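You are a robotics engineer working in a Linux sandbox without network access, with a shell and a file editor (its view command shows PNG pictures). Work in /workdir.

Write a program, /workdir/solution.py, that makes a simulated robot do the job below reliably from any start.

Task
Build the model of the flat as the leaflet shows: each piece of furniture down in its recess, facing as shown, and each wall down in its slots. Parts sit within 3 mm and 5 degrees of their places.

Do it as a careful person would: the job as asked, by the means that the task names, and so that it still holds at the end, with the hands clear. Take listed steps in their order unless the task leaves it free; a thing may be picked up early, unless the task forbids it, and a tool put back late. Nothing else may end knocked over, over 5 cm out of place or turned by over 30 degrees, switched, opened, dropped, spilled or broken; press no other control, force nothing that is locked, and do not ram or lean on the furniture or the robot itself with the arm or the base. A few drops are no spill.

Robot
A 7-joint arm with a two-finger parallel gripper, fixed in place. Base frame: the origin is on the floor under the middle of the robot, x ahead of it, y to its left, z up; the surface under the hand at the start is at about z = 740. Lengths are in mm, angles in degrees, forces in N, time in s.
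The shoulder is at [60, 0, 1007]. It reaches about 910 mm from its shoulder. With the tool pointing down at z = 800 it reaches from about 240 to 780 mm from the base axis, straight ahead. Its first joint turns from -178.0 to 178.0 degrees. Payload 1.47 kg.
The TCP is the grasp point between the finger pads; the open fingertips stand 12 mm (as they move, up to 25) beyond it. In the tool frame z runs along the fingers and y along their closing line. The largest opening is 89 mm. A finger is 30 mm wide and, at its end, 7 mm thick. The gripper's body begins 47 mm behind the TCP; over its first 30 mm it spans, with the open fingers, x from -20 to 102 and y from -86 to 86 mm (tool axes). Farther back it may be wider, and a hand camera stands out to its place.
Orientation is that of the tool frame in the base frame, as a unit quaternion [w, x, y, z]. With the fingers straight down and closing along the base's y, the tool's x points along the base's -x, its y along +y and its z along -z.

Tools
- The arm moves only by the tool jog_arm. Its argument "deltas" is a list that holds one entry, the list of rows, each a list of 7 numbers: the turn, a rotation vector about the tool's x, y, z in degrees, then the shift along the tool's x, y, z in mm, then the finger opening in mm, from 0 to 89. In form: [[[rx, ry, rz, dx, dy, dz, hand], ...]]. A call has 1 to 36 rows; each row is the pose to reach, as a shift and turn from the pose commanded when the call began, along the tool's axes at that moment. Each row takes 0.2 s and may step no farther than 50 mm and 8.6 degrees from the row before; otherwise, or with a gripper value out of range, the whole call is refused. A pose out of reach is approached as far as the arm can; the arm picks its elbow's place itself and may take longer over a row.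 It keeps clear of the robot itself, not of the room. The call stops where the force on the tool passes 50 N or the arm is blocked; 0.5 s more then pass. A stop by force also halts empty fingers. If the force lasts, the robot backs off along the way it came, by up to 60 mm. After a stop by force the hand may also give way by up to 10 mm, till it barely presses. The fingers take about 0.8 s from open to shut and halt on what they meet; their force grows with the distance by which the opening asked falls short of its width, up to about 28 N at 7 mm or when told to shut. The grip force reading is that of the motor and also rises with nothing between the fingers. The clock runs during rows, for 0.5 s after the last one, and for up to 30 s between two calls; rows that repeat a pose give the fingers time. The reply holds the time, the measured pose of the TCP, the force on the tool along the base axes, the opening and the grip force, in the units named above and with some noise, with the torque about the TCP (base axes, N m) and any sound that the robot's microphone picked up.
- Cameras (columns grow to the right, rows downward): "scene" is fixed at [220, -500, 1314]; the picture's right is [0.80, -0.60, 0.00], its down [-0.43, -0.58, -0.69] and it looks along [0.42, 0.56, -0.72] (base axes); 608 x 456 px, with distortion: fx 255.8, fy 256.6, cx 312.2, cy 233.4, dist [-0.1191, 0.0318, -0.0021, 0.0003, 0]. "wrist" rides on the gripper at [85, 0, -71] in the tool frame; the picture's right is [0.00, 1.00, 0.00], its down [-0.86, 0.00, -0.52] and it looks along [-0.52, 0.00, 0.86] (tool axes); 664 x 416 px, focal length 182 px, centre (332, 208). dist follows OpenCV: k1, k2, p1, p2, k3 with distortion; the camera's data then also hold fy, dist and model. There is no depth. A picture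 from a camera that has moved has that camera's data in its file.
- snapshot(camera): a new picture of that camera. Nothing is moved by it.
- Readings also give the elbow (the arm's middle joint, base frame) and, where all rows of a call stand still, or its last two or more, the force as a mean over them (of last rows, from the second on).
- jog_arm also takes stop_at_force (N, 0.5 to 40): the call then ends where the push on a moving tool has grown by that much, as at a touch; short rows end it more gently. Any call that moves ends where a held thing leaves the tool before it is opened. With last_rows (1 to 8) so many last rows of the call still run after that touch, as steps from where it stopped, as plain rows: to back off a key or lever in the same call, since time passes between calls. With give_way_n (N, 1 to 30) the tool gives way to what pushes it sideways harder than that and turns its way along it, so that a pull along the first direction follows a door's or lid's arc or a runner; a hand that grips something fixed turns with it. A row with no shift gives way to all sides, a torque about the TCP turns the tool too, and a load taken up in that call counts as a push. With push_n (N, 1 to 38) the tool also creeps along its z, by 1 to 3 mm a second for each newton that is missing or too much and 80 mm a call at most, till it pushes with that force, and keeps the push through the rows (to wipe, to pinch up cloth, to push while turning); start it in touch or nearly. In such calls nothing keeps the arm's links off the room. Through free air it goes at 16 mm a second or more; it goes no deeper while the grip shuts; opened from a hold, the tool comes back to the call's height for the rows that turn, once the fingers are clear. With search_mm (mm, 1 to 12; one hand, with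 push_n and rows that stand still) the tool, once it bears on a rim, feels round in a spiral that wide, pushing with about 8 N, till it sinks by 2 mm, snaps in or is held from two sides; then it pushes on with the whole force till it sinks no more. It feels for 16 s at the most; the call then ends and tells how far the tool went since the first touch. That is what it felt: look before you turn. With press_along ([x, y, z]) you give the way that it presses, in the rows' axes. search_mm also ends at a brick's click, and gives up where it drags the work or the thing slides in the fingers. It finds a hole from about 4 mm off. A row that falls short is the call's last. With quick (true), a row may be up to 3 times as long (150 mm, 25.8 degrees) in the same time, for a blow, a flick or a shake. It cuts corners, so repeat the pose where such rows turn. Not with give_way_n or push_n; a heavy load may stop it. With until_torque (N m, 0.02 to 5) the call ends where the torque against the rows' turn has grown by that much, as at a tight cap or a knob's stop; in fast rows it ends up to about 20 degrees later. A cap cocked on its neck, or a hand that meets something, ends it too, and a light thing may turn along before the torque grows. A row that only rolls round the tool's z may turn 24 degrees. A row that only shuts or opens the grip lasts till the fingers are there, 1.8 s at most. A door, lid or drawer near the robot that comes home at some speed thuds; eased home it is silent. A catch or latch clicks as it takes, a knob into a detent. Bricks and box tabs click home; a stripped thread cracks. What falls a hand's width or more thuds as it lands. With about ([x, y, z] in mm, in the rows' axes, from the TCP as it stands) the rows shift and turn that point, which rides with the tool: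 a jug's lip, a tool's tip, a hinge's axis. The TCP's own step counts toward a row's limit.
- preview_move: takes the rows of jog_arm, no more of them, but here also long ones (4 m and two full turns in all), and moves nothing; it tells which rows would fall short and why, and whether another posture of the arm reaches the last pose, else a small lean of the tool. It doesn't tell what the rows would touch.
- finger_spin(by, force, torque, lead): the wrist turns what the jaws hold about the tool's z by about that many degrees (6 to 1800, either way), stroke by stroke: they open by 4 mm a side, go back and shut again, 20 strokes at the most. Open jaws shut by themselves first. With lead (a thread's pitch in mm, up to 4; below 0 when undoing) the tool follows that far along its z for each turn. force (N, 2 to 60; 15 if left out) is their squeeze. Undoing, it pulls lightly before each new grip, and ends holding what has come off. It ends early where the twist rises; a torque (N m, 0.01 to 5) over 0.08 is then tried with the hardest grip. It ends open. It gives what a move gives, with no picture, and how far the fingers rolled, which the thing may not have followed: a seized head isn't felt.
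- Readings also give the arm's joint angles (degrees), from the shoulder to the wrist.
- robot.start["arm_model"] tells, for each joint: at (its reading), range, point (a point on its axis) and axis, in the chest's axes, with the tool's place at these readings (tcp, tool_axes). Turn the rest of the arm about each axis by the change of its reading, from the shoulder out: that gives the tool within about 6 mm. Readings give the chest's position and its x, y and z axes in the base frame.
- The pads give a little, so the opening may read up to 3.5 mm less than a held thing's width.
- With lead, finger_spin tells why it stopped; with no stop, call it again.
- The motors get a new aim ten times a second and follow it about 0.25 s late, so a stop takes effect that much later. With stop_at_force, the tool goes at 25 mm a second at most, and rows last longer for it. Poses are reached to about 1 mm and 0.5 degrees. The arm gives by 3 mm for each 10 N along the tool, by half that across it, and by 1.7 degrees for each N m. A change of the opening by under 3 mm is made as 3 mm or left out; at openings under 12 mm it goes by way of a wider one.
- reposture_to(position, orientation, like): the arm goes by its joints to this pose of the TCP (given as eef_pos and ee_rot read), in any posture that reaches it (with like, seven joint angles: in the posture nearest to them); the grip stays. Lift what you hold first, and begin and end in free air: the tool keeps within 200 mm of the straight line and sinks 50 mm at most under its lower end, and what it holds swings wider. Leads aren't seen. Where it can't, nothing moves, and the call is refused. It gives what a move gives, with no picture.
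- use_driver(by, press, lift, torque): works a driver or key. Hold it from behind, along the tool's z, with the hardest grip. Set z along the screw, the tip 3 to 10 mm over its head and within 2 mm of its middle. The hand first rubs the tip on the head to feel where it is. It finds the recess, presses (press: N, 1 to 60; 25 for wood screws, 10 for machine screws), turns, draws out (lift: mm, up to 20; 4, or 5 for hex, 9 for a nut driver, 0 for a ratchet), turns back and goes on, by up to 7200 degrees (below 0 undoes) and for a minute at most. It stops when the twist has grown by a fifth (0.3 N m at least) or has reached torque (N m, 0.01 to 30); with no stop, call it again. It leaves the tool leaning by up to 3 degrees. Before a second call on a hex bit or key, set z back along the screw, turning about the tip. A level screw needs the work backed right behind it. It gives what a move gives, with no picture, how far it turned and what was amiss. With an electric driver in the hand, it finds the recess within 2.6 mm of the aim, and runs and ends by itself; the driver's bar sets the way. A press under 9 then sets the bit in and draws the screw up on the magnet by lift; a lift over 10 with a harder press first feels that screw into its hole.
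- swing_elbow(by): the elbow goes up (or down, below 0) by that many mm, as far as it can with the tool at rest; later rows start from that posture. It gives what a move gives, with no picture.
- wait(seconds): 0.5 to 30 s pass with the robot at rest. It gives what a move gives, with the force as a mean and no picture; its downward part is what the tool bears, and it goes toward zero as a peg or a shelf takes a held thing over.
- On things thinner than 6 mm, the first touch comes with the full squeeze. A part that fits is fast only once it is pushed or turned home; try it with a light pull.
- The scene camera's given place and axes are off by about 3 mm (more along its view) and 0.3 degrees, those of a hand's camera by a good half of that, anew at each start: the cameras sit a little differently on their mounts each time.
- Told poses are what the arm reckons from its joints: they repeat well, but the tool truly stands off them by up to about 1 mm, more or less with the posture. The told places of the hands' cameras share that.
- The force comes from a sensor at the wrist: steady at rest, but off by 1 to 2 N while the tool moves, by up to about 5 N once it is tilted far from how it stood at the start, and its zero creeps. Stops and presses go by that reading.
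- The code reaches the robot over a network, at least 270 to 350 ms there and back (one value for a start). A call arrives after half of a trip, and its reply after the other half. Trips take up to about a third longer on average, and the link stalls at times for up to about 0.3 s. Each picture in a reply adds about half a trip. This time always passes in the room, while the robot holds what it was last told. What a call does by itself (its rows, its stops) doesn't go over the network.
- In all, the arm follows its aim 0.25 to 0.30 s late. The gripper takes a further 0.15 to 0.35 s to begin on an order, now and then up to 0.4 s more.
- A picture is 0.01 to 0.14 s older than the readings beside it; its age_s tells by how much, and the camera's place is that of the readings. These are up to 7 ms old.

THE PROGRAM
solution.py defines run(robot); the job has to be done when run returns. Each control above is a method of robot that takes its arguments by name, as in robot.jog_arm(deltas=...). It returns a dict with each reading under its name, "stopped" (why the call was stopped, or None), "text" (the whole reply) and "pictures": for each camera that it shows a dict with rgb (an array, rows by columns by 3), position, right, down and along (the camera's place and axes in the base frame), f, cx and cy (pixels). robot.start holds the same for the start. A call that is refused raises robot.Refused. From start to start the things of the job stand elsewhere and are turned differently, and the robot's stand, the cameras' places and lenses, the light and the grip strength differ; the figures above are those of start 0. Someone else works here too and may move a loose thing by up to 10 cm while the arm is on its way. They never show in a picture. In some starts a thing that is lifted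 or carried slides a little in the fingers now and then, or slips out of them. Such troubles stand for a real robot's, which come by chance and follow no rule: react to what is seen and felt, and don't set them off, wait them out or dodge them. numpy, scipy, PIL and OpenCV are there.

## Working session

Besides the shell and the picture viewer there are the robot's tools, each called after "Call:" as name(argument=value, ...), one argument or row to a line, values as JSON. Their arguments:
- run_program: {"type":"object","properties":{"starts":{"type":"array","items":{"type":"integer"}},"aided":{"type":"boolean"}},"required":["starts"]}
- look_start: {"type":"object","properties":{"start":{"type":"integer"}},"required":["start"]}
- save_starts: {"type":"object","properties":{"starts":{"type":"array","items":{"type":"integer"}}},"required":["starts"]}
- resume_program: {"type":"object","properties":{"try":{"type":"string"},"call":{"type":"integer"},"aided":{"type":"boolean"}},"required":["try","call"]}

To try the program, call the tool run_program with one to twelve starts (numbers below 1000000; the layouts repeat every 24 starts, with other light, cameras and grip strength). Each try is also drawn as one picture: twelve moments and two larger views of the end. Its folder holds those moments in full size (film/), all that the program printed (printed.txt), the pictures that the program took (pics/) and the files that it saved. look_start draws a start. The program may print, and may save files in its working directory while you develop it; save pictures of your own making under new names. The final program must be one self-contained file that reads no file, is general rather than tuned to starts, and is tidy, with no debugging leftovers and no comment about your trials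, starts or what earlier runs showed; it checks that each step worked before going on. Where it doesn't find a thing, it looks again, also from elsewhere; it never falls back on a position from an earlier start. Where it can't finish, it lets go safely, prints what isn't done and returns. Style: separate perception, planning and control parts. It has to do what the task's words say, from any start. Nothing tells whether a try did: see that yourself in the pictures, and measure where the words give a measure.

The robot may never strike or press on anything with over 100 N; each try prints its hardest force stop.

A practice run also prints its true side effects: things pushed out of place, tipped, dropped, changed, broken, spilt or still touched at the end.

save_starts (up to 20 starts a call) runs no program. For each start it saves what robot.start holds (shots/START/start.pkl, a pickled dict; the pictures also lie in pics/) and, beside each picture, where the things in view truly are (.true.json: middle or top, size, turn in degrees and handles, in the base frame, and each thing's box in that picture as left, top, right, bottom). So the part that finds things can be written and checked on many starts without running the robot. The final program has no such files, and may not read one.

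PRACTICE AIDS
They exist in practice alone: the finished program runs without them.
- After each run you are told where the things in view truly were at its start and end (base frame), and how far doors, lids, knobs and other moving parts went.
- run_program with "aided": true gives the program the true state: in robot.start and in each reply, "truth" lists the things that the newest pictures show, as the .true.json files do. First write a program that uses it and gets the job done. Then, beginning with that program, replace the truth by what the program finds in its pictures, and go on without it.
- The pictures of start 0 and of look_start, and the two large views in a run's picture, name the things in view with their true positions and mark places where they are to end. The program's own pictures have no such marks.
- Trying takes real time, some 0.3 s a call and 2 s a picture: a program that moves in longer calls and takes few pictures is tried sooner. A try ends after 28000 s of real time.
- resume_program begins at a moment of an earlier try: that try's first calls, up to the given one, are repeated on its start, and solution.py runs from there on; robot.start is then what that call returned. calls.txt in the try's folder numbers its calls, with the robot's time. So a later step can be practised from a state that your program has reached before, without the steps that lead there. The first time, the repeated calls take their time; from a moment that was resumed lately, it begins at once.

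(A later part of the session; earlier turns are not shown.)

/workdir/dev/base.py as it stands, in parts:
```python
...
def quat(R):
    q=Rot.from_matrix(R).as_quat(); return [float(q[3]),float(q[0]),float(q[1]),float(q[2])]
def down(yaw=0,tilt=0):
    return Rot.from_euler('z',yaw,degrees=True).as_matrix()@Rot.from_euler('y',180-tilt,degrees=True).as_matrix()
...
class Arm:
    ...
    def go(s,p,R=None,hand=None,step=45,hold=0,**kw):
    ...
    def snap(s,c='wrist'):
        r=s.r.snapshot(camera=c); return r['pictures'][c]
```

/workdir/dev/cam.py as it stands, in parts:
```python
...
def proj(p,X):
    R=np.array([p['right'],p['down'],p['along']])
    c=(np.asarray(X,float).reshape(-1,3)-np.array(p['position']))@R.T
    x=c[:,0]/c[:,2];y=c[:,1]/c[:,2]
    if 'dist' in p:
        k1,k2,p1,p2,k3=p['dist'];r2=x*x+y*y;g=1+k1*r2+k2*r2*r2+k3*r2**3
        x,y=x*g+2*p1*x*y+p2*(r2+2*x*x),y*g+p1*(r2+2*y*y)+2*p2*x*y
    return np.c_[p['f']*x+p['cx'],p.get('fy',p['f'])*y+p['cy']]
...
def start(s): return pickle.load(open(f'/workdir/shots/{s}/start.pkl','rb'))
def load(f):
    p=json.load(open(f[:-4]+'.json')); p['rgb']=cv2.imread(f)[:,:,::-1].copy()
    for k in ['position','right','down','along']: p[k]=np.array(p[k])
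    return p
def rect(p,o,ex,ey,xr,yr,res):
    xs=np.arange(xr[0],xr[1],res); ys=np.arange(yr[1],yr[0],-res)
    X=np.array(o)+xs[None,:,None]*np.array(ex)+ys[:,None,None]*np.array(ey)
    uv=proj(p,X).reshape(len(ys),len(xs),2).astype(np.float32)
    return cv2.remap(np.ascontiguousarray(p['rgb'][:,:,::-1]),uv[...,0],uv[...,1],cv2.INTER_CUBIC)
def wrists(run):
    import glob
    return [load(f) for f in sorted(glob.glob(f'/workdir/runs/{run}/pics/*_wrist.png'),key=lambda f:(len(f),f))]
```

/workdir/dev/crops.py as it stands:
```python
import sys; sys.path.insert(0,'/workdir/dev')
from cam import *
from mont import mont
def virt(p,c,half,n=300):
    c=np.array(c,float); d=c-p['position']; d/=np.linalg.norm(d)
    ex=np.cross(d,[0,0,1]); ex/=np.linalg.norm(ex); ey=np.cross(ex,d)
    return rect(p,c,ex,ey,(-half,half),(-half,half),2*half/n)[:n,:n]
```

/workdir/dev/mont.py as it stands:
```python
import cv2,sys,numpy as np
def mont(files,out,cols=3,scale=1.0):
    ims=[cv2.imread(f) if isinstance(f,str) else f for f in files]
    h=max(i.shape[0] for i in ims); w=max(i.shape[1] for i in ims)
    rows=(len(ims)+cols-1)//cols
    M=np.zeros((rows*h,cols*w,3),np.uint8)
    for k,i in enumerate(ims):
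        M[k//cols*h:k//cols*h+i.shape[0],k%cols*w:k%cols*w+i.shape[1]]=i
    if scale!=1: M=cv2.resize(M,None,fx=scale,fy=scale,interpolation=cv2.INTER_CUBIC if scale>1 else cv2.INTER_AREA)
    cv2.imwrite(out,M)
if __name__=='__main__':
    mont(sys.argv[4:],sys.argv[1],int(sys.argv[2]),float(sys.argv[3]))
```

```bash
cd /workdir; python3 -c "import matplotlib; print(matplotlib.__version__)"; python3 - <<'E'
import numpy as np
np.set_printoptions(precision=2,suppress=True,linewidth=200)
L=np.load('runs/008_start0/log.npy')
prev=None
for r in L:
    if prev is None or np.abs(r[6:9]-prev[6:9]).max()>0.25 or np.abs(r[9:12]-prev[9:12]).max()>0.15:
        print(r[:6],r[6:9],r[9:12],r[12:]); prev=r
E
```

```text
[0.   0.   0.   0.15 0.   0.  ] [ 0.1 -0.1 -0.4] [ 0.11 -0.11  0.11] [  99.8  -42.6  -87.9  121.9  -46.7   68.4 -146. ]
[0.   0.   0.   1.05 0.   0.  ] [ 1.1  0.6 -0.6] [ 0.11 -0.11  0.11] [  99.7  -42.6  -87.8  122.1  -46.7   68.4 -145.9]
[0.   0.   0.   1.95 0.   0.  ] [ 1.8  -0.29 -0.9 ] [ 0.11 -0.11 -0.  ] [  99.5  -42.6  -87.6  122.2  -46.7   68.4 -146. ]
[0.   0.   0.   2.85 0.   0.  ] [ 2.5   0.51 -0.79] [ 0.11 -0.11  0.11] [  99.3  -42.6  -87.5  122.4  -46.7   68.3 -145.9]
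[0.   0.   0.   2.25 0.   0.  ] [ 1.6 -0.1 -0.4] [ 0.11 -0.11  0.11] [  99.5  -42.6  -87.7  122.2  -46.7   68.4 -146. ]
[0.   0.   0.   1.35 0.   0.  ] [ 1.2  0.6 -0.5] [ 0.11 -0.11  0.11] [  99.7  -42.6  -87.8  122.1  -46.7   68.4 -145.9]
[0.   0.   0.   0.45 0.   0.  ] [ 0.2  0.  -0.6] [ 0.11 -0.11  0.11] [  99.9  -42.6  -87.9  121.9  -46.7   68.4 -146. ]
[0.  0.  0.  0.  0.9 0. ] [-0.1  0.5 -0.6] [ 0.11 -0.11  0.11] [ 100.   -42.6  -88.   121.9  -46.7   68.4 -146. ]
[0.   0.   0.   0.   1.05 0.  ] [-0.4  0.8 -0.7] [ 0.11 -0.11  0.11] [ 100.1  -42.6  -88.1  121.8  -46.7   68.4 -146. ]
[0.  0.  0.  0.  1.2 0. ] [ 0.4  1.5 -0.6] [ 0.11 -0.11  0.11] [ 100.   -42.6  -87.9  122.   -46.7   68.4 -145.8]
[0.  0.  0.  0.  2.7 0. ] [-0.1  2.4 -0.4] [ 0.11 -0.11  0.11] [ 100.2  -42.6  -88.   121.8  -46.7   68.4 -145.8]
[0.   0.   0.   0.   2.25 0.  ] [ 0.4  1.  -0.6] [ 0.11 -0.11  0.11] [  99.9  -42.6  -87.9  122.   -46.7   68.4 -145.9]
[0.  0.  0.  0.  1.5 0. ] [ 0.5  1.3 -0.6] [ 0.11 -0.11  0.11] [ 100.   -42.6  -87.9  122.   -46.7   68.4 -145.9]
[0.   0.   0.   0.   0.45 0.  ] [-0.4  0.7 -0.7] [ 0.11 -0.11  0.11] [ 100.1  -42.6  -88.1  121.8  -46.7   68.4 -146. ]
[0.  0.  0.  0.  0.3 0. ] [ 0.1 -0.1 -0.5] [ 0.11 -0.11  0.11] [  99.8  -42.6  -87.9  121.9  -46.7   68.4 -146. ]
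[0.   0.   0.   0.   0.   1.05] [ 0.1 -0.   0.4] [ 0.11 -0.11  0.11] [  99.9  -42.6  -88.1  122.   -46.8   68.3 -146. ]
[0.   0.   0.   0.   0.   2.55] [ 0.2 -0.1  1.2] [ 0.11 -0.11  0.11] [ 100.   -42.7  -88.2  122.1  -46.9   68.1 -145.9]
[0.  0.  0.  0.  0.  2.1] [ 0.4 -0.2  0.5] [ 0.11 -0.11  0.11] [  99.9  -42.6  -88.1  122.   -46.8   68.3 -146. ]
[0.  0.  0.  0.  0.  0.9] [ 0.4  0.3 -0.4] [ 0.11 -0.11  0.11] [  99.8  -42.6  -87.9  122.   -46.7   68.4 -146. ]
[0.   0.   0.32 0.   0.   0.  ] [ 0.4  0.3 -0.4] [ 0.11 -0.12  0.69] [  99.8  -42.5  -88.   122.   -46.6   68.3 -145.5]
[0.  0.  0.8 0.  0.  0. ] [ 0.4  0.4 -0.4] [ 0.11 -0.12  1.15] [  99.8  -42.4  -88.   122.   -46.6   68.2 -145.1]
[0.   0.   1.36 0.   0.   0.  ] [ 0.4  0.3 -0.4] [ 0.11 -0.12  1.6 ] [  99.8  -42.3  -88.1  122.   -46.5   68.1 -144.7]
[0.   0.   1.12 0.   0.   0.  ] [ 0.4  0.3 -0.4] [ 0.11 -0.12  1.15] [  99.8  -42.4  -88.   122.   -46.6   68.2 -145.1]
[0.   0.   0.64 0.   0.   0.  ] [ 0.4  0.3 -0.4] [ 0.11 -0.12  0.57] [  99.8  -42.5  -88.   122.   -46.7   68.3 -145.6]
[0.   0.   0.16 0.   0.   0.  ] [ 0.4  0.3 -0.4] [ 0.11 -0.11 -0.  ] [  99.8  -42.6  -87.9  122.   -46.8   68.4 -146. ]
[ 0.   0.4 -0.   0.   0.   0. ] [ 0.4  0.6 -0.4] [0.23 0.23 0.  ] [ 100.2  -42.6  -88.2  121.7  -46.6   68.7 -146.1]
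[ 0.    0.72 -0.    0.    0.    0.  ] [ 0.1  0.6 -0.5] [-0.12  0.57  0.  ] [ 100.5  -42.8  -88.4  121.3  -46.2   69.1 -146.4]
[ 0.    0.88 -0.    0.    0.    0.  ] [-0.   0.6 -0.5] [0.34 0.92 0.12] [ 101.   -42.5  -88.7  120.9  -46.1   69.5 -146.3]
[ 0.    1.28 -0.    0.    0.    0.  ] [-0.   0.6 -0.4] [-0.    1.26  0.  ] [ 101.3  -42.8  -88.9  120.6  -45.8   69.8 -146.6]
[ 0.    1.04 -0.    0.    0.    0.  ] [ 0.1  0.6 -0.6] [0.34 0.92 0.  ] [ 101.   -42.5  -88.7  121.   -46.1   69.5 -146.3]
[ 0.    0.48 -0.    0.    0.    0.  ] [ 0.4  0.6 -0.5] [0.23 0.11 0.  ] [ 100.2  -42.6  -88.1  121.7  -46.6   68.7 -146.1]
[ 0.24 -0.   -0.    0.    0.    0.  ] [ 0.3  0.7 -0.5] [ 0.57 -0.23  0.11] [  99.9  -42.4  -87.9  122.1  -46.9   68.3 -145.8]
[ 0.64 -0.   -0.    0.    0.    0.  ] [ 0.4  0.8 -0.5] [0.92 0.12 0.  ] [ 100.4  -42.1  -88.2  121.8  -46.8   68.7 -145.7]
[ 1.12 -0.   -0.    0.    0.    0.  ] [ 0.4  0.8 -0.6] [ 1.26 -0.34  0.12] [ 100.1  -41.9  -87.9  122.2  -47.1   68.3 -145.4]
[ 1.2 -0.  -0.   0.   0.   0. ] [ 0.5  0.6 -0.2] [ 1.26 -0.34  0.  ] [ 100.1  -41.9  -87.9  122.2  -47.1   68.3 -145.4]
[ 1.28 -0.   -0.    0.    0.    0.  ] [ 0.5  0.6 -0.2] [1.6 0.  0. ] [ 100.7  -41.6  -88.2  121.8  -47.1   68.8 -145.4]
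[ 0.96 -0.   -0.    0.    0.    0.  ] [ 0.5  0.1 -0.2] [ 1.15 -0.34  0.  ] [ 100.1  -41.9  -87.9  122.2  -47.2   68.3 -145.5]
[ 0.88 -0.   -0.    0.    0.    0.  ] [ 0.5  0.  -0.5] [ 1.26 -0.34  0.  ] [ 100.1  -41.9  -87.9  122.1  -47.2   68.3 -145.5]
[ 0.8 -0.  -0.   0.   0.   0. ] [ 0.5  0.  -0.5] [0.92 0.12 0.  ] [ 100.4  -42.1  -88.2  121.8  -46.8   68.7 -145.8]
[ 0.4 -0.  -0.   0.   0.   0. ] [ 0.4 -0.1 -0.6] [ 0.46 -0.23  0.  ] [  99.8  -42.4  -87.9  122.1  -46.9   68.3 -145.9]Traceback (most recent call last):
  File "<string>", line 1, in <module>
    import matplotlib; print(matplotlib.__version__)
    ^^^^^^^^^^^^^^^^^
ModuleNotFoundError: No module named 'matplotlib'
```

```bash
cd /workdir; cat > dev/ba_plate.py <<'E'
import sys; sys.path.insert(0,'/workdir/dev')
from cam import *
from scipy.spatial.transform import Rotation as Rot
from scipy.optimize import least_squares
from scipy.ndimage import map_coordinates
np.set_printoptions(precision=2,suppress=True,linewidth=200)
R0={'counter':(-144.6,-23.8,91.5,115),'island':(-145,-64.6,24.8,56.6),'larder':(3.4,27.8,45,115),'desk':(44,82,93.3,115),'bed':(99.8,146.2,34.8,115),
'wardrobe':(93.4,146.2,-32,-7.6),'sofa':(-6.6,27.4,-113.2,-24.8),'tv':(-146.2,-129.4,-110,-39.6),'wash':(43,77.8,-115.6,-95.2),'bath':(115.4,146.2,-115.6,-49.2),
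'w1':(-157,-151,24.8,107.6),'w2':(-157,-151,-107.2,-35.6),'e':(151,157,-100.5,100.5),'b':(-130.5,131.5,121,127),'f1':(-141,-5,-127,-120.5),'f2':(30.2,121.4,-127,-120.5),
'l1':(32.6,38.2,46.8,107.6),'l2':(32.6,38.2,-107.2,-7.2),'s1':(41.4,51.8,-42.8,-37.2),'s2':(95.4,142.2,-42.8,-37.2),'outer':(-171,171,-140,140)}
names=list(R0); G=np.array([R0[n] for n in names],float); circ=np.array([-65.2,-69.8,14.3])
V=[load(f'runs/004_start0/pics/{n:03d}_wrist.png') for n in (23,25,27,30,32,34)]+wrists('006_start0')[1:5]
for p in V: p['cx']-=.5;p['cy']-=.5
ids=[];ts=[]
for i,n in enumerate(names):
    for e in range(4):
        lo,hi=(G[i,2],G[i,3]) if e<2 else (G[i,0],G[i,1])
        for t in np.linspace(lo+2,hi-2,max(2,int((hi-lo)/2))): ids.append((i,e));ts.append(t)
ids=np.array(ids);ts=np.array(ts);an=np.linspace(0,2*np.pi,40,endpoint=False)
def pts(G,circ):
    v=G[ids[:,0],ids[:,1]];isx=ids[:,1]<2;sg=np.where(ids[:,1]%2,1,-1)
    P=np.c_[np.where(isx,v,ts),np.where(isx,ts,v),0*v];N=np.c_[isx*sg,~isx*sg,0*v]
    n=np.c_[np.cos(an),np.sin(an),0*an]
    return np.r_[P,n*circ[2]+[circ[0],circ[1],0]],np.r_[N,n]
Rp=Rot.from_euler('z',-90,degrees=True).as_matrix()
def world(P,x): return Rot.from_rotvec(x[:3],degrees=True).apply(P)@Rp.T+[518,0,766]+x[3:]
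X=np.zeros((len(V),6));X[:,4]=-2
X[6:,4]=0
for it in range(6):
    P,N=pts(G,circ);obs=[]
    for p,x in zip(V,X):
        uv=proj(p,world(P,x));T=np.c_[-N[:,1],N[:,0],N[:,2]];t=proj(p,world(P+.1*T,x))-uv;t/=np.linalg.norm(t,axis=1)[:,None]
        n=np.c_[t[:,1],-t[:,0]];n*=np.sign(((proj(p,world(P+.1*N,x))-uv)*n).sum(1))[:,None]
        w=5 if it<2 else 2;s=np.arange(-w,w+.01,.25)
        g=p['rgb'].astype(float).mean(2)
        q=uv[:,None]+s[None,:,None]*n[:,None];pr=map_coordinates(g,[q[...,1],q[...,0]],order=3,mode='nearest')
        d=np.gradient(pr,axis=1)*4;k=d[:,1:-1].argmax(1)+1;r=np.arange(len(k));a,b,c=d[r,k-1],d[r,k],d[r,k+1]
        o=s[k]+.25*.5*(a-c)/np.minimum(a-2*b+c,-1e-6)
        ok=(b>15)&(k>1)&(k<len(s)-2)&(uv[:,0]>5)&(uv[:,0]<658)&(uv[:,1]>5)&(uv[:,1]<340)
        ok&=~((uv[:,1]>235)&(abs(uv[:,0]-332)>55)&(abs(uv[:,0]-332)<100+(uv[:,1]-235)*1.1))
        obs.append((ok,uv+o[:,None]*n,n))
    free=it>=2
    def res(z):
        Xs=z[:X.size].reshape(-1,6);g=z[X.size:-3].reshape(-1,4) if free else G;c=z[-3:] if free else circ
        P,_=pts(g,c);r=[((proj(p,world(P[ok],x))-m[ok])*n[ok]).sum(1) for p,x,(ok,m,n) in zip(V,Xs,obs)]
        if free:
            cx=(g[:,0]+g[:,1])/2;cy=(g[:,2]+g[:,3])/2;I=names.index
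            r.append(1e2*np.array([cx[I('w1')]+cx[I('e')],cy[I('b')]+cy[I('f1')],cx[I('e')]-cx[I('w1')]-306]))
        return np.concatenate(r)
    z=np.r_[X.ravel(),G.ravel(),circ] if free else X.ravel()
    so=least_squares(res,z,loss='soft_l1',f_scale=.3,max_nfev=15);z=so.x;X=z[:X.size].reshape(-1,6)
    if free: G=z[X.size:-3].reshape(-1,4);circ=z[-3:]
    print(it,np.median(abs(so.fun)),len(so.fun))
print(X)
for n,g in zip(names,G): print(n,g,'c',np.array([g[0]+g[1],g[2]+g[3]])/2,'s',np.array([g[1]-g[0],g[3]-g[2]]))
print(circ)
E
python3 dev/ba_plate.py
```

```text
0 0.2211514528145307 16647
1 0.21631275596392657 16522
2 0.11383919573052667 16506
3 0.11508744443563033 16621
4 0.11575552620930668 16626
5 0.11457319498531812 16625
[[-0.24  0.02 -0.11 -0.26 -1.73  1.37]
 [-0.2   0.01 -0.06 -0.32 -2.04  1.16]
 [-0.23 -0.01 -0.13  0.19 -2.    1.2 ]
 [-0.19 -0.01 -0.08  0.57 -1.46  1.91]
 [-0.22 -0.02 -0.09  0.02 -1.64  1.72]
 [-0.17  0.01 -0.11 -0.66 -1.47  1.67]
 [-0.2   0.05 -0.12 -0.06 -1.36  1.61]
 [-0.09 -0.12 -0.11  0.11  0.65  1.77]
 [ 0.09  0.01 -0.1  -2.18  1.02  1.36]
 [-0.05  0.25 -0.1  -2.3  -0.79  1.72]]
counter [-144.92  -24.7    90.74  115.1 ] c [-84.81 102.92] s [120.22  24.37]
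island [-145.18  -64.63   23.65   56.28] c [-104.91   39.97] s [80.55 32.63]
larder [  2.87  27.28  44.64 115.  ] c [15.08 79.82] s [24.41 70.36]
desk [ 42.75  81.23  92.67 115.1 ] c [ 61.99 103.89] s [38.47 22.42]
bed [ 98.8  145.16  34.56 115.09] c [121.98  74.82] s [46.36 80.52]
wardrobe [ 92.73 145.2  -32.35  -7.75] c [118.97 -20.05] s [52.47 24.6 ]
sofa [  -7.23   27.33 -113.29  -24.71] c [ 10.05 -69.  ] s [34.56 88.59]
tv [-145.19 -128.71 -110.32  -39.74] c [-136.95  -75.03] s [16.47 70.58]
wash [  42.71   77.27 -115.3   -94.62] c [  59.99 -104.96] s [34.55 20.67]
bath [ 114.76  145.21 -115.32  -48.69] c [129.99 -82.  ] s [30.44 66.63]
w1 [-156.06 -149.94   23.67  106.93] c [-153.    65.3] s [ 6.12 83.26]
w2 [-156.05 -149.91 -107.14  -35.8 ] c [-152.98  -71.47] s [ 6.14 71.34]
e [ 149.95  156.05 -100.21  100.  ] c [153.    -0.11] s [  6.1  200.21]
b [-129.77  130.07  119.9   125.94] c [  0.15 122.92] s [259.84   6.03]
f1 [-140.16   -4.75 -126.   -119.84] c [ -72.46 -122.92] s [135.41   6.17]
f2 [  29.82  120.24 -126.03 -119.8 ] c [  75.03 -122.92] s [90.42  6.23]
l1 [ 32.    38.08  45.68 107.17] c [35.04 76.42] s [ 6.08 61.5 ]
l2 [  31.99   38.15 -107.25   -7.8 ] c [ 35.07 -57.53] s [ 6.16 99.45]
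s1 [ 40.76  51.36 -43.18 -36.95] c [ 46.06 -40.06] s [10.6   6.23]
s2 [ 94.71 141.27 -43.15 -36.88] c [117.99 -40.02] s [46.56  6.27]
outer [-169.93  169.91 -140.17  139.92] c [-0.01 -0.12] s [339.85 280.09]
[-64.9  -69.9   14.25]
```

```bash
cd /workdir; cat dev/base.py > solution.py; cat >> solution.py <<'E'
def run(robot):
    a=Arm(robot)
    def rep(p,R,like=None):
        try:
            kw={} if like is None else dict(like=like)
            a.last=robot.reposture_to(position=[float(x) for x in p],orientation=quat(R),**kw); print(a.last['joint angles']); return True
        except robot.Refused as e:
            print('refused',e); return False
    def jog(rows,**kw):
        a.last=robot.jog_arm(deltas=[rows],**kw); return a.last
    def grip(w):
        a.hand=w; r=jog([[0,0,0,0,0,0,w]]*3); print('grip',w,r['opening'],r['gripper_force'],r['force'],r['torque'])
    rep([400,300,950],down(130),[35,10,0,90,0,80,45])
    a.go([360,300,800],down(130))
    for w in (89,70,55,46,34,24,16,6,0):
        grip(w); a.snap()
        a.go([360,300,775],down(130))
        r=jog([[0,0,0,0,0,30,w]],stop_at_force=3)
        r2=robot.wait(seconds=0.5)
        print('touch',w,r['opening'],r['eef_pos'],r['force'],r['stopped'],r2['eef_pos'],r2['force'])
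        if w==89: print(r['text'])
        a.go([360,300,800],down(130))
    sc=robot.start['pictures']['scene']; C=np.array(sc['position']); ri,dn,al=[np.array(sc[k]) for k in ('right','down','along')]
    a.go([360,300,950],down(130))
    Rs=np.c_[-al,ri*-1,dn]; Rs[:,1]=np.cross(Rs[:,2],Rs[:,0]); Rs[:,0]*=-1; Rs[:,1]*=-1
    Rs=Rot.from_matrix(Rs).as_matrix()
    rep(C+al*170+dn*50,Rs)
    for w in (89,46,24,6):
        grip(w); a.snap('scene')
    Rw=Rot.from_matrix(np.c_[ri,np.cross(dn,ri),dn]).as_matrix()
    rep(C+al*170+dn*50,Rw); a.snap('scene')
    for (x,y) in [(583,259),(580,299),(577,338),(573,378),(570,418),(567,458)]:
        grip(26)
        R=down(185)
        rep([x,y,1000],R,[35,10,0,90,0,80,20])
        a.go([x,y,885],R); a.snap(); a.go([x,y,848],R,step=20,hold=1)
        grip(0); a.snap(); p=a.p
        a.go([x,y,900],R,step=10); print(robot.wait(seconds=1)['text'].replace('\n',' | ')[:170]); a.go([x,y,1060],R); a.snap()
        rep(C+al*150-dn*45,Rw); a.snap('scene')
        rep([x,y,1060],R,[35,10,0,90,0,80,20])
        a.go(p+[0,0,30],R); r=a.go(p+[0,0,-3],R,stop_at_force=8); print(r['force'])
        grip(26); a.go([x,y,1000],R)
E
```

```text
(no output)
```

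Call:
run_program(
  starts=[0],
)

```text
start 0: the program ran to its end; ended at 278 s after 176 calls; force stops 0; side effects: none; picture: runs/009_start0/film.png
truly, at the start (base frame, mm): model sofa middle [384.0, -235.0, 757.0], turned 16.0 degrees; model coffee table middle [380.0, -438.0, 751.0], turned 80.0 degrees; model tv unit middle [509.0, -488.0, 765.0], turned -95.0 degrees; model bed middle [377.0, -352.0, 760.0], turned 98.0 degrees; model bathtub middle [337.0, -87.0, 754.0], turned -92.0 degrees; model washstand middle [735.0, -418.0, 760.0], turned -16.0 degrees; model desk middle [652.0, -309.0, 765.0], turned -7.0 degrees; model kitchen island middle [557.0, -232.0, 761.0], turned -33.0 degrees; model kitchen counter middle [550.0, -329.0, 761.0], turned -161.0 degrees; model larder middle [753.0, -214.0, 783.0], turned -98.0 degrees; model wardrobe middle [720.0, -327.0, 781.0], turned 29.0 degrees; model long inner wall middle [580.0, 299.0, 798.0], turned 5.0 degrees; model short inner wall middle [583.0, 259.0, 798.0], turned 5.0 degrees; model entrance wall middle [573.0, 378.0, 798.0], turned 5.0 degrees; model side wall middle [577.0, 338.0, 798.0], turned 5.0 degrees; model back wall middle [567.0, 458.0, 798.0], turned 5.0 degrees
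truly, at the end (base frame, mm): model sofa middle [384.0, -235.0, 757.0], turned 16.0 degrees; model coffee table middle [380.0, -438.0, 751.0], turned 80.0 degrees; model tv unit middle [509.0, -488.0, 765.0], turned -95.0 degrees; model bed middle [377.0, -352.0, 760.0], turned 98.0 degrees; model bathtub middle [337.0, -87.0, 754.0], turned -92.0 degrees; model washstand middle [735.0, -418.0, 760.0], turned -16.0 degrees; model desk middle [652.0, -309.0, 765.0], turned -7.0 degrees; model kitchen island middle [557.0, -232.0, 761.0], turned -33.0 degrees; model kitchen counter middle [550.0, -329.0, 761.0], turned -161.0 degrees; model larder middle [753.0, -214.0, 783.0], turned -98.0 degrees; model wardrobe middle [720.0, -327.0, 781.0], turned 29.0 degrees; model long inner wall middle [601.0, 338.0, 798.0], turned 8.0 degrees; model short inner wall middle [606.0, 307.0, 798.0], turned 8.0 degrees; model entrance wall middle [599.0, 421.0, 787.0], turned 8.0 degrees; model side wall middle [597.0, 383.0, 793.0], turned 8.0 degrees; model back wall middle [576.0, 505.0, 798.0], turned 8.0 degrees
os: [570.2, 417.0, 899.9] | ee_rot: [0.004, 0.999, 0.042, 0.0] | force: [0.1, -0.2, -1.3] | mean force: [0.1, -0.16, -1.37] | torque: [0.02, 0.03, -0.0
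go [ 570  418 1060] -> [ 568.2  416.6 1047.7] err [ -1.8  -1.4 -12.3] rot [-0.    0.11  0.27] None [] 231.3 [38.9, 52.6, 1.8, 24.7, -1.4, 102.8, 34.4]
[-52.7, -7.4, 15.7, 92.8, -44.1, 92.9, -3.1]
refused it found no way there; nothing moved
go [570.2 419.3 878.2] -> [572.3 419.3 876.7] err [ 2.1  0.  -1.5] rot [-0.35  0.1  -0.07] stopped in row 21: the held thing left the tool; the commanded pose is now the measured one [] 241.1 [13.4, 52.3, 45.1, 66.8, -35.7, 74.5, 51.1]
go [570.2 419.3 845.2] -> [569.9 419.3 844.9] err [-0.3  0.  -0.3] rot [-0.11 -0.    0.04] None [] 243.2 [13.0, 53.4, 43.9, 70.3, -36.5, 70.0, 52.1]
[0.1, -0.3, -0.4]
grip 26 25.9 0.1 [0.1, -0.3, -0.4] [0.04, 0.03, 0.0]
go [ 570  418 1000] -> [570.2 417.2 999.2] err [ 0.2 -0.8 -0.8] rot [-0.12  0.11  0.04] None [] 246.9 [20.0, 48.6, 43.4, 48.9, -31.0, 91.4, 46.2]
grip 26 25.9 0.0 [0.1, -0.1, -0.4] [0.01, 0.02, -0.01]
refused it found no way there; nothing moved
go [567 458 885] -> [567.2 458.8 885.2] err [0.2 0.8 0.2] rot [ 0.01 -0.23 -0.07] None [] 250.3 [21.3, 56.5, 43.0, 55.8, -35.5, 78.6, 51.5]
go [567 458 848] -> [566.9 458.1 847.6] err [-0.1  0.1 -0.4] rot [ 0.33  0.36 -0.07] None [] 252.2 [20.4, 58.2, 42.0, 59.3, -35.8, 74.0, 52.2]
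grip 0 0.0 22.7 [0.2, -0.3, -0.2] [0.04, 0.05, 0.01]
go [567 458 900] -> [567.3 457.8 900.7] err [ 0.3 -0.2  0.7] rot [ 0.12 -0.11 -0.07] None [] 256.7 [22.2, 55.5, 41.9, 54.2, -34.0, 80.3, 50.7]
time: 258.5 | eef_pos: [567.4, 457.6, 900.4] | ee_rot: [0.0, 0.999, 0.043, 0.001] | force: [0.2, -0.2, -0.3] | mean force: [0.21, -0.15, -0.34] | torque: [0.03, 0.04, -0.
go [ 567  458 1060] -> [565.9 458.1 989.9] err [ -1.1   0.1 -70.1] rot [-0.11 -0.   -0.07] None [] 260.3 [35.3, 61.4, 36.4, 22.0, -32.0, 100.4, 43.4]
[-27.8, -7.0, -6.2, 92.5, -46.8, 94.9, -1.1]
refused it found no way there; nothing moved
go [566.8 458.2 877.8] -> [568.1 455.7 879.2] err [ 1.3 -2.5  1.4] rot [ 0.33  0.24 -0.3 ] None [] 270.7 [25.0, 53.4, 32.3, 57.7, -25.9, 75.1, 48.1]
go [566.8 458.2 844.8] -> [564.2 459.4 843.5] err [-2.6  1.2 -1.3] rot [-0.11 -0.    0.16] None [] 273.8 [25.4, 54.9, 31.2, 60.9, -26.8, 70.7, 48.9]
[0.5, -0.3, -0.1]
grip 26 25.9 0.0 [0.5, -0.3, 0.0] [0.04, 0.1, -0.01]
go [ 567  458 1000] -> [567.1 457.8 990.2] err [ 0.1 -0.2 -9.8] rot [ 0.23  0.01 -0.07] None [] 277.6 [37.0, 60.8, 26.5, 21.4, -23.1, 99.6, 41.6]
```

```bash
cd /workdir; grep -v "^go.*None" runs/009_start0/printed.txt | cut -c1-190 | head -90; python3 - <<'E'
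import sys; sys.path.insert(0,'dev')
from crops import *
import glob
S=sorted(glob.glob('runs/009_start0/pics/*_scene.png'))[1:]
mont(S,'dev/m1.png',3)
E
```

```text
[9.7, -2.5, 31.3, 122.3, 1.4, 59.8, 90.5]
grip 89 89.0 0.0 [0.1, 0.1, 0.1] [-0.02, 0.01, 0.0]
touch 89 89.0 [359.3, 299.6, 752.2] [-0.7, -0.1, 1.6] stopped in row 1: the force on the tool changed by as much as was asked; the commanded pose now lies on the row's line, as far along as 
time: 12.1
eef_pos: [359.3, 299.6, 752.2]
ee_rot: [0.001, 0.907, -0.422, -0.002]
force: [-0.7, -0.1, 1.6]
torque: [0.02, -0.07, 0.0]
opening: 89.0
gripper_force: 0.3
joint angles: [16.7, 17.9, 26.5, 138.1, -17.4, 27.1, 107.6]
elbow: [182.9, 61.0, 1270.9]
joints allow a turn about the tool's z of: [120.0, -320.0]
chest position: [0.1, 0.1, 1007.0]
chest axes: [[1.0, 0.0, 0.0], [0.0, 1.0, 0.0], [0.0, 0.0, 1.0]]
stopped in row 1: the force on the tool changed by as much as was asked; the commanded pose now lies on the row's line, as far along as the tool got
grip 70 70.1 0.1 [-0.1, 0.0, -0.2] [0.0, -0.02, 0.01]
touch 70 70.1 [360.5, 300.3, 758.5] [-0.4, 0.1, 0.7] stopped in row 1: the force on the tool changed by as much as was asked; the commanded pose now lies on the row's line, as far along as t
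grip 55 54.7 0.0 [-0.1, 0.1, -0.3] [-0.02, -0.01, 0.0]
touch 55 55.0 [359.8, 300.2, 761.8] [0.1, 0.6, 0.9] stopped in row 1: the force on the tool changed by as much as was asked; the commanded pose now lies on the row's line, as far along as th
grip 46 46.1 0.1 [-0.1, 0.2, -0.2] [-0.04, -0.02, -0.01]
touch 46 46.1 [360.3, 300.7, 763.2] [-0.2, 0.6, 0.5] stopped in row 1: the force on the tool changed by as much as was asked; the commanded pose now lies on the row's line, as far along as t
grip 34 33.9 0.1 [0.0, 0.1, -0.4] [-0.02, 0.01, -0.01]
touch 34 33.9 [359.4, 300.6, 764.5] [-0.4, 0.0, 0.7] stopped in row 1: the force on the tool changed by as much as was asked; the commanded pose now lies on the row's line, as far along as t
grip 24 24.0 0.1 [-0.2, 0.2, -0.2] [-0.02, -0.03, 0.01]
touch 24 24.0 [360.5, 301.2, 765.1] [-0.1, -0.2, 1.2] stopped in row 1: the force on the tool changed by as much as was asked; the commanded pose now lies on the row's line, as far along as 
grip 16 16.0 0.1 [0.0, 0.1, -0.2] [-0.04, 0.01, 0.0]
touch 16 16.0 [360.5, 300.4, 765.1] [0.2, 0.0, 0.4] stopped in row 1: the force on the tool changed by as much as was asked; the commanded pose now lies on the row's line, as far along as th
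grip 6 6.1 0.1 [0.0, 0.4, -0.1] [-0.06, 0.0, 0.0]
touch 6 6.1 [360.4, 300.1, 764.6] [0.1, 0.1, 0.7] stopped in row 1: the force on the tool changed by as much as was asked; the commanded pose now lies on the row's line, as far along as the 
grip 0 0.0 22.4 [0.0, 0.2, -0.2] [-0.05, 0.0, 0.0]
touch 0 0.0 [360.4, 299.7, 764.1] [0.0, 0.1, 0.4] stopped in row 1: the force on the tool changed by as much as was asked; the commanded pose now lies on the row's line, as far along as the 
[-35.6, -9.3, -7.9, 107.6, -47.7, 79.7, -88.3]
grip 89 89.0 0.0 [0.2, 0.2, -0.3] [-0.07, 0.04, 0.0]
grip 46 46.1 0.1 [0.1, 0.1, -0.2] [-0.05, 0.03, 0.0]
grip 24 24.0 0.0 [0.2, 0.2, -0.3] [-0.07, 0.04, -0.01]
grip 6 6.4 0.1 [0.1, 0.3, -0.4] [-0.08, 0.04, 0.01]
[-114.8, -21.4, 57.9, 109.8, -27.0, 67.4, -11.9]
grip 26 26.2 0.0 [0.1, 0.1, -0.1] [-0.04, 0.03, -0.01]
[27.3, 21.4, -1.1, 83.7, 0.3, 74.7, 21.4]
grip 0 6.1 27.2 [0.2, 0.4, -0.1] [-0.04, 0.08, -0.01]
time: 109.6 | eef_pos: [583.7, 259.3, 900.1] | ee_rot: [-0.004, 0.999, 0.046, 0.0] | force: [0.2, 0.0, -0.8] | mean force: [0.31, -0.04, -0.77] | torque: [-0.01, 0.03, -0
[-21.7, -6.8, -11.7, 92.3, -47.5, 95.7, -0.8]
[27.6, 22.2, -2.0, 72.6, 0.9, 85.1, 20.5]
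[0.1, 0.3, 3.2]
grip 26 25.9 0.1 [0.2, 0.2, -0.3] [-0.04, 0.03, -0.01]
grip 26 25.9 0.2 [0.2, 0.1, -0.2] [-0.02, 0.04, -0.01]
[29.8, 25.3, 0.2, 77.8, -0.2, 76.9, 24.9]
grip 0 6.1 27.1 [0.2, -0.1, -0.2] [-0.04, 0.02, -0.01]
time: 139.7 | eef_pos: [580.0, 298.8, 899.9] | ee_rot: [-0.001, 0.999, 0.045, 0.0] | force: [0.3, 0.1, -1.1] | mean force: [0.25, 0.1, -1.13] | torque: [-0.02, 0.04, -0.0
[-15.9, -7.2, -17.1, 92.3, -48.3, 96.1, -0.7]
[31.1, 26.4, -1.9, 66.4, 0.7, 87.0, 24.3]
[-0.5, -0.7, 3.2]
grip 26 25.9 0.0 [0.1, 0.1, -0.4] [-0.01, 0.02, 0.0]
grip 26 25.9 0.0 [0.1, 0.1, -0.4] [-0.01, 0.03, 0.0]
[33.1, 29.6, 0.2, 71.3, -0.3, 79.2, 28.2]
grip 0 6.1 27.2 [-0.2, -0.2, 0.1] [-0.02, 0.16, 0.01]
time: 170.7 | eef_pos: [577.0, 338.2, 900.5] | ee_rot: [0.003, 0.999, 0.04, -0.002] | force: [0.1, -0.1, -1.1] | mean force: [0.15, -0.08, -1.17] | torque: [0.01, 0.02, -
[-3.0, -7.6, -28.2, 92.0, -49.7, 97.5, 0.3]
[33.8, 33.0, -0.8, 56.2, 0.6, 90.9, 28.0]
go [576.6 337.8 844.3] -> [576.8 336.1 867.3] err [ 0.2 -1.7 23. ] rot [-0.11 -0.    0.04] stopped in row 1: the force on the tool changed by as much as was asked; the commanded pose now lie
[0.3, -0.2, -0.3]
grip 26 25.9 0.0 [0.1, 0.0, -0.1] [0.01, 0.02, -0.01]
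grip 26 25.9 0.2 [0.2, -0.1, -0.3] [0.0, 0.03, -0.01]
[36.0, 34.9, 0.7, 63.1, -0.6, 81.9, 31.7]
grip 0 21.1 28.2 [-1.1, -6.4, 2.9] [-0.51, 0.02, 0.1]
time: 203.1 | eef_pos: [572.1, 381.1, 898.4] | ee_rot: [-0.008, 0.999, 0.044, 0.0] | force: [0.2, 0.1, -2.0] | mean force: [0.25, 0.04, -1.98] | torque: [-0.01, 0.04, -0.
[-7.3, -7.7, -24.9, 92.2, -49.2, 96.9, 0.0]
[34.5, 40.0, 4.2, 44.8, -2.5, 95.5, 32.6]
go [574.3 373.1 846.4] -> [576.  372.2 869.3] err [ 1.7 -0.9 22.9] rot [-0.1  -0.35 -0.07] stopped in row 1: the force on the tool changed by as much as was asked; the commanded pose now lie
[-0.2, -0.2, -0.3]
grip 26 25.9 0.1 [0.2, -0.1, -0.3] [0.02, 0.04, 0.0]
grip 26 25.9 0.0 [0.1, -0.3, -0.4] [0.03, 0.03, -0.01]
[38.5, 42.7, 1.6, 50.2, -1.0, 87.1, 34.9]
grip 0 6.1 27.4 [0.3, 2.5, -0.2] [0.21, -0.01, -0.07]
time: 229.6 | eef_pos: [570.2, 417.0, 899.9] | ee_rot: [0.004, 0.999, 0.042, 0.0] | force: [0.1, -0.2, -1.3] | mean force: [0.1, -0.16, -1.37] | torque: [0.02, 0.03, -0.0
[-52.7, -7.4, 15.7, 92.8, -44.1, 92.9, -3.1]
refused it found no way there; nothing moved
go [570.2 419.3 878.2] -> [572.3 419.3 876.7] err [ 2.1  0.  -1.5] rot [-0.35  0.1  -0.07] stopped in row 21: the held thing left the tool; the commanded pose is now the measured one [] 241.
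[0.1, -0.3, -0.4]
grip 26 25.9 0.1 [0.1, -0.3, -0.4] [0.04, 0.03, 0.0]
grip 26 25.9 0.0 [0.1, -0.1, -0.4] [0.01, 0.02, -0.01]
refused it found no way there; nothing moved
grip 0 0.0 22.7 [0.2, -0.3, -0.2] [0.04, 0.05, 0.01]
time: 258.5 | eef_pos: [567.4, 457.6, 900.4] | ee_rot: [0.0, 0.999, 0.043, 0.001] | force: [0.2, -0.2, -0.3] | mean force: [0.21, -0.15, -0.34] | torque: [0.03, 0.04, -0.
[-27.8, -7.0, -6.2, 92.5, -46.8, 94.9, -1.1]
refused it found no way there; nothing moved
[0.5, -0.3, -0.1]
grip 26 25.9 0.0 [0.5, -0.3, 0.0] [0.04, 0.1, -0.01]
```

View /workdir/dev/m1.png

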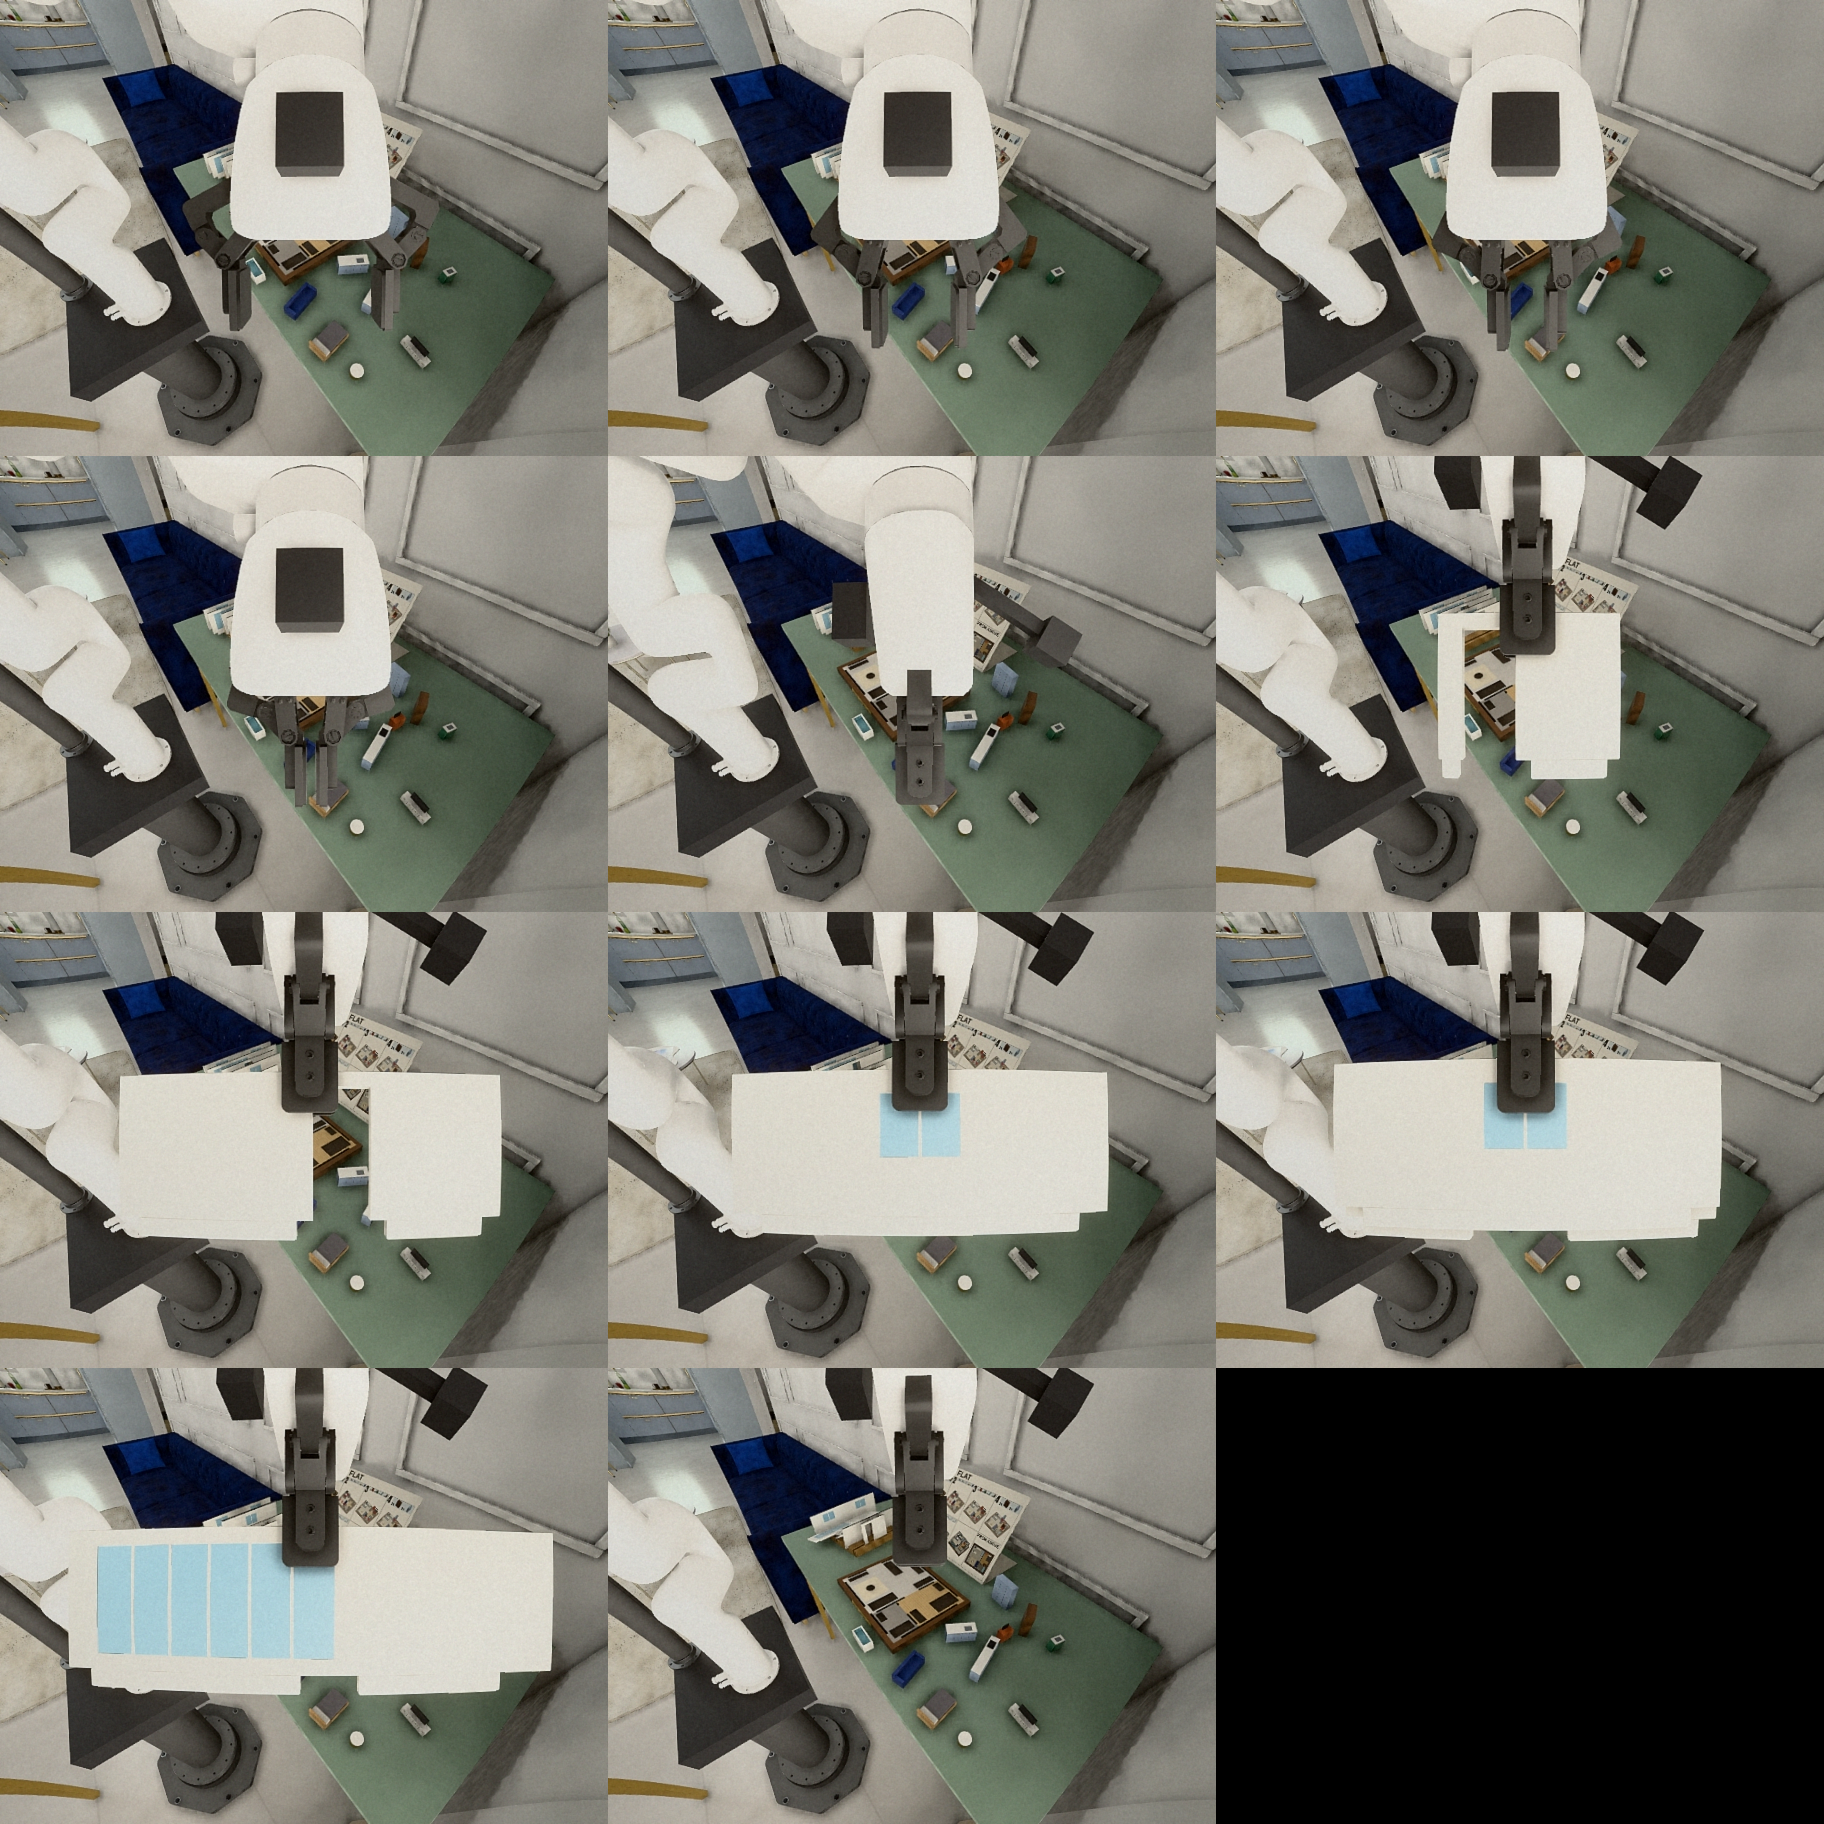

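```bash
cd /workdir; python3 - <<'E'
import sys; sys.path.insert(0,'dev')
from crops import *
import glob
S=[load(f) for f in sorted(glob.glob('runs/009_start0/pics/*_scene.png'))[1:]]
sc=S[0];C=sc['position'];ri,dn,al=sc['right'],sc['down'],sc['along']
def grid(im,xr,yr,res,st=10):
    im=im.copy()
    for x in range(int(np.ceil(xr[0]/st))*st,int(xr[1]),st):
        u=int((x-xr[0])/res); cv2.line(im,(u,0),(u,8 if x%50 else im.shape[0]),(0,0,255),1); 
        if x%20==0: cv2.putText(im,str(x),(u-10,20),0,.35,(0,0,255),1)
    for y in range(int(np.ceil(yr[0]/st))*st,int(yr[1]),st):
        v=int((yr[1]-y)/res); cv2.line(im,(0,v),(8 if y%50 else im.shape[1],v),(0,0,255),1); cv2.putText(im,str(y),(10,v+4),0,.35,(0,0,255),1)
    return im
a=[grid(rect(S[i],C+al*(170-8)+dn*50,ri,-dn,(-95,95),(-35,170),.4),(-95,95),(-35,170),.4) for i in (0,1,3)]
a.append(grid(rect(S[4],C+al*170+dn*50,ri,-dn,(-70,120),(-35,170),.4),(-70,120),(-35,170),.4))
mont(a,'dev/m1.png',4)
b=[grid(rect(S[i],C+al*147-dn*45,ri,-dn,(-165,165),(-110,10),.35),(-165,165),(-110,10),.35) for i in (5,6,8,9)]
mont(b,'dev/m2.png',2)
W=wrists('009_start0')[1:]
mont([W[i]['rgb'][:,:,::-1] for i in (0,1,3,4,5,7,9,10,13)],'dev/m3.png',3)
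E
```

```text
(no output)
```

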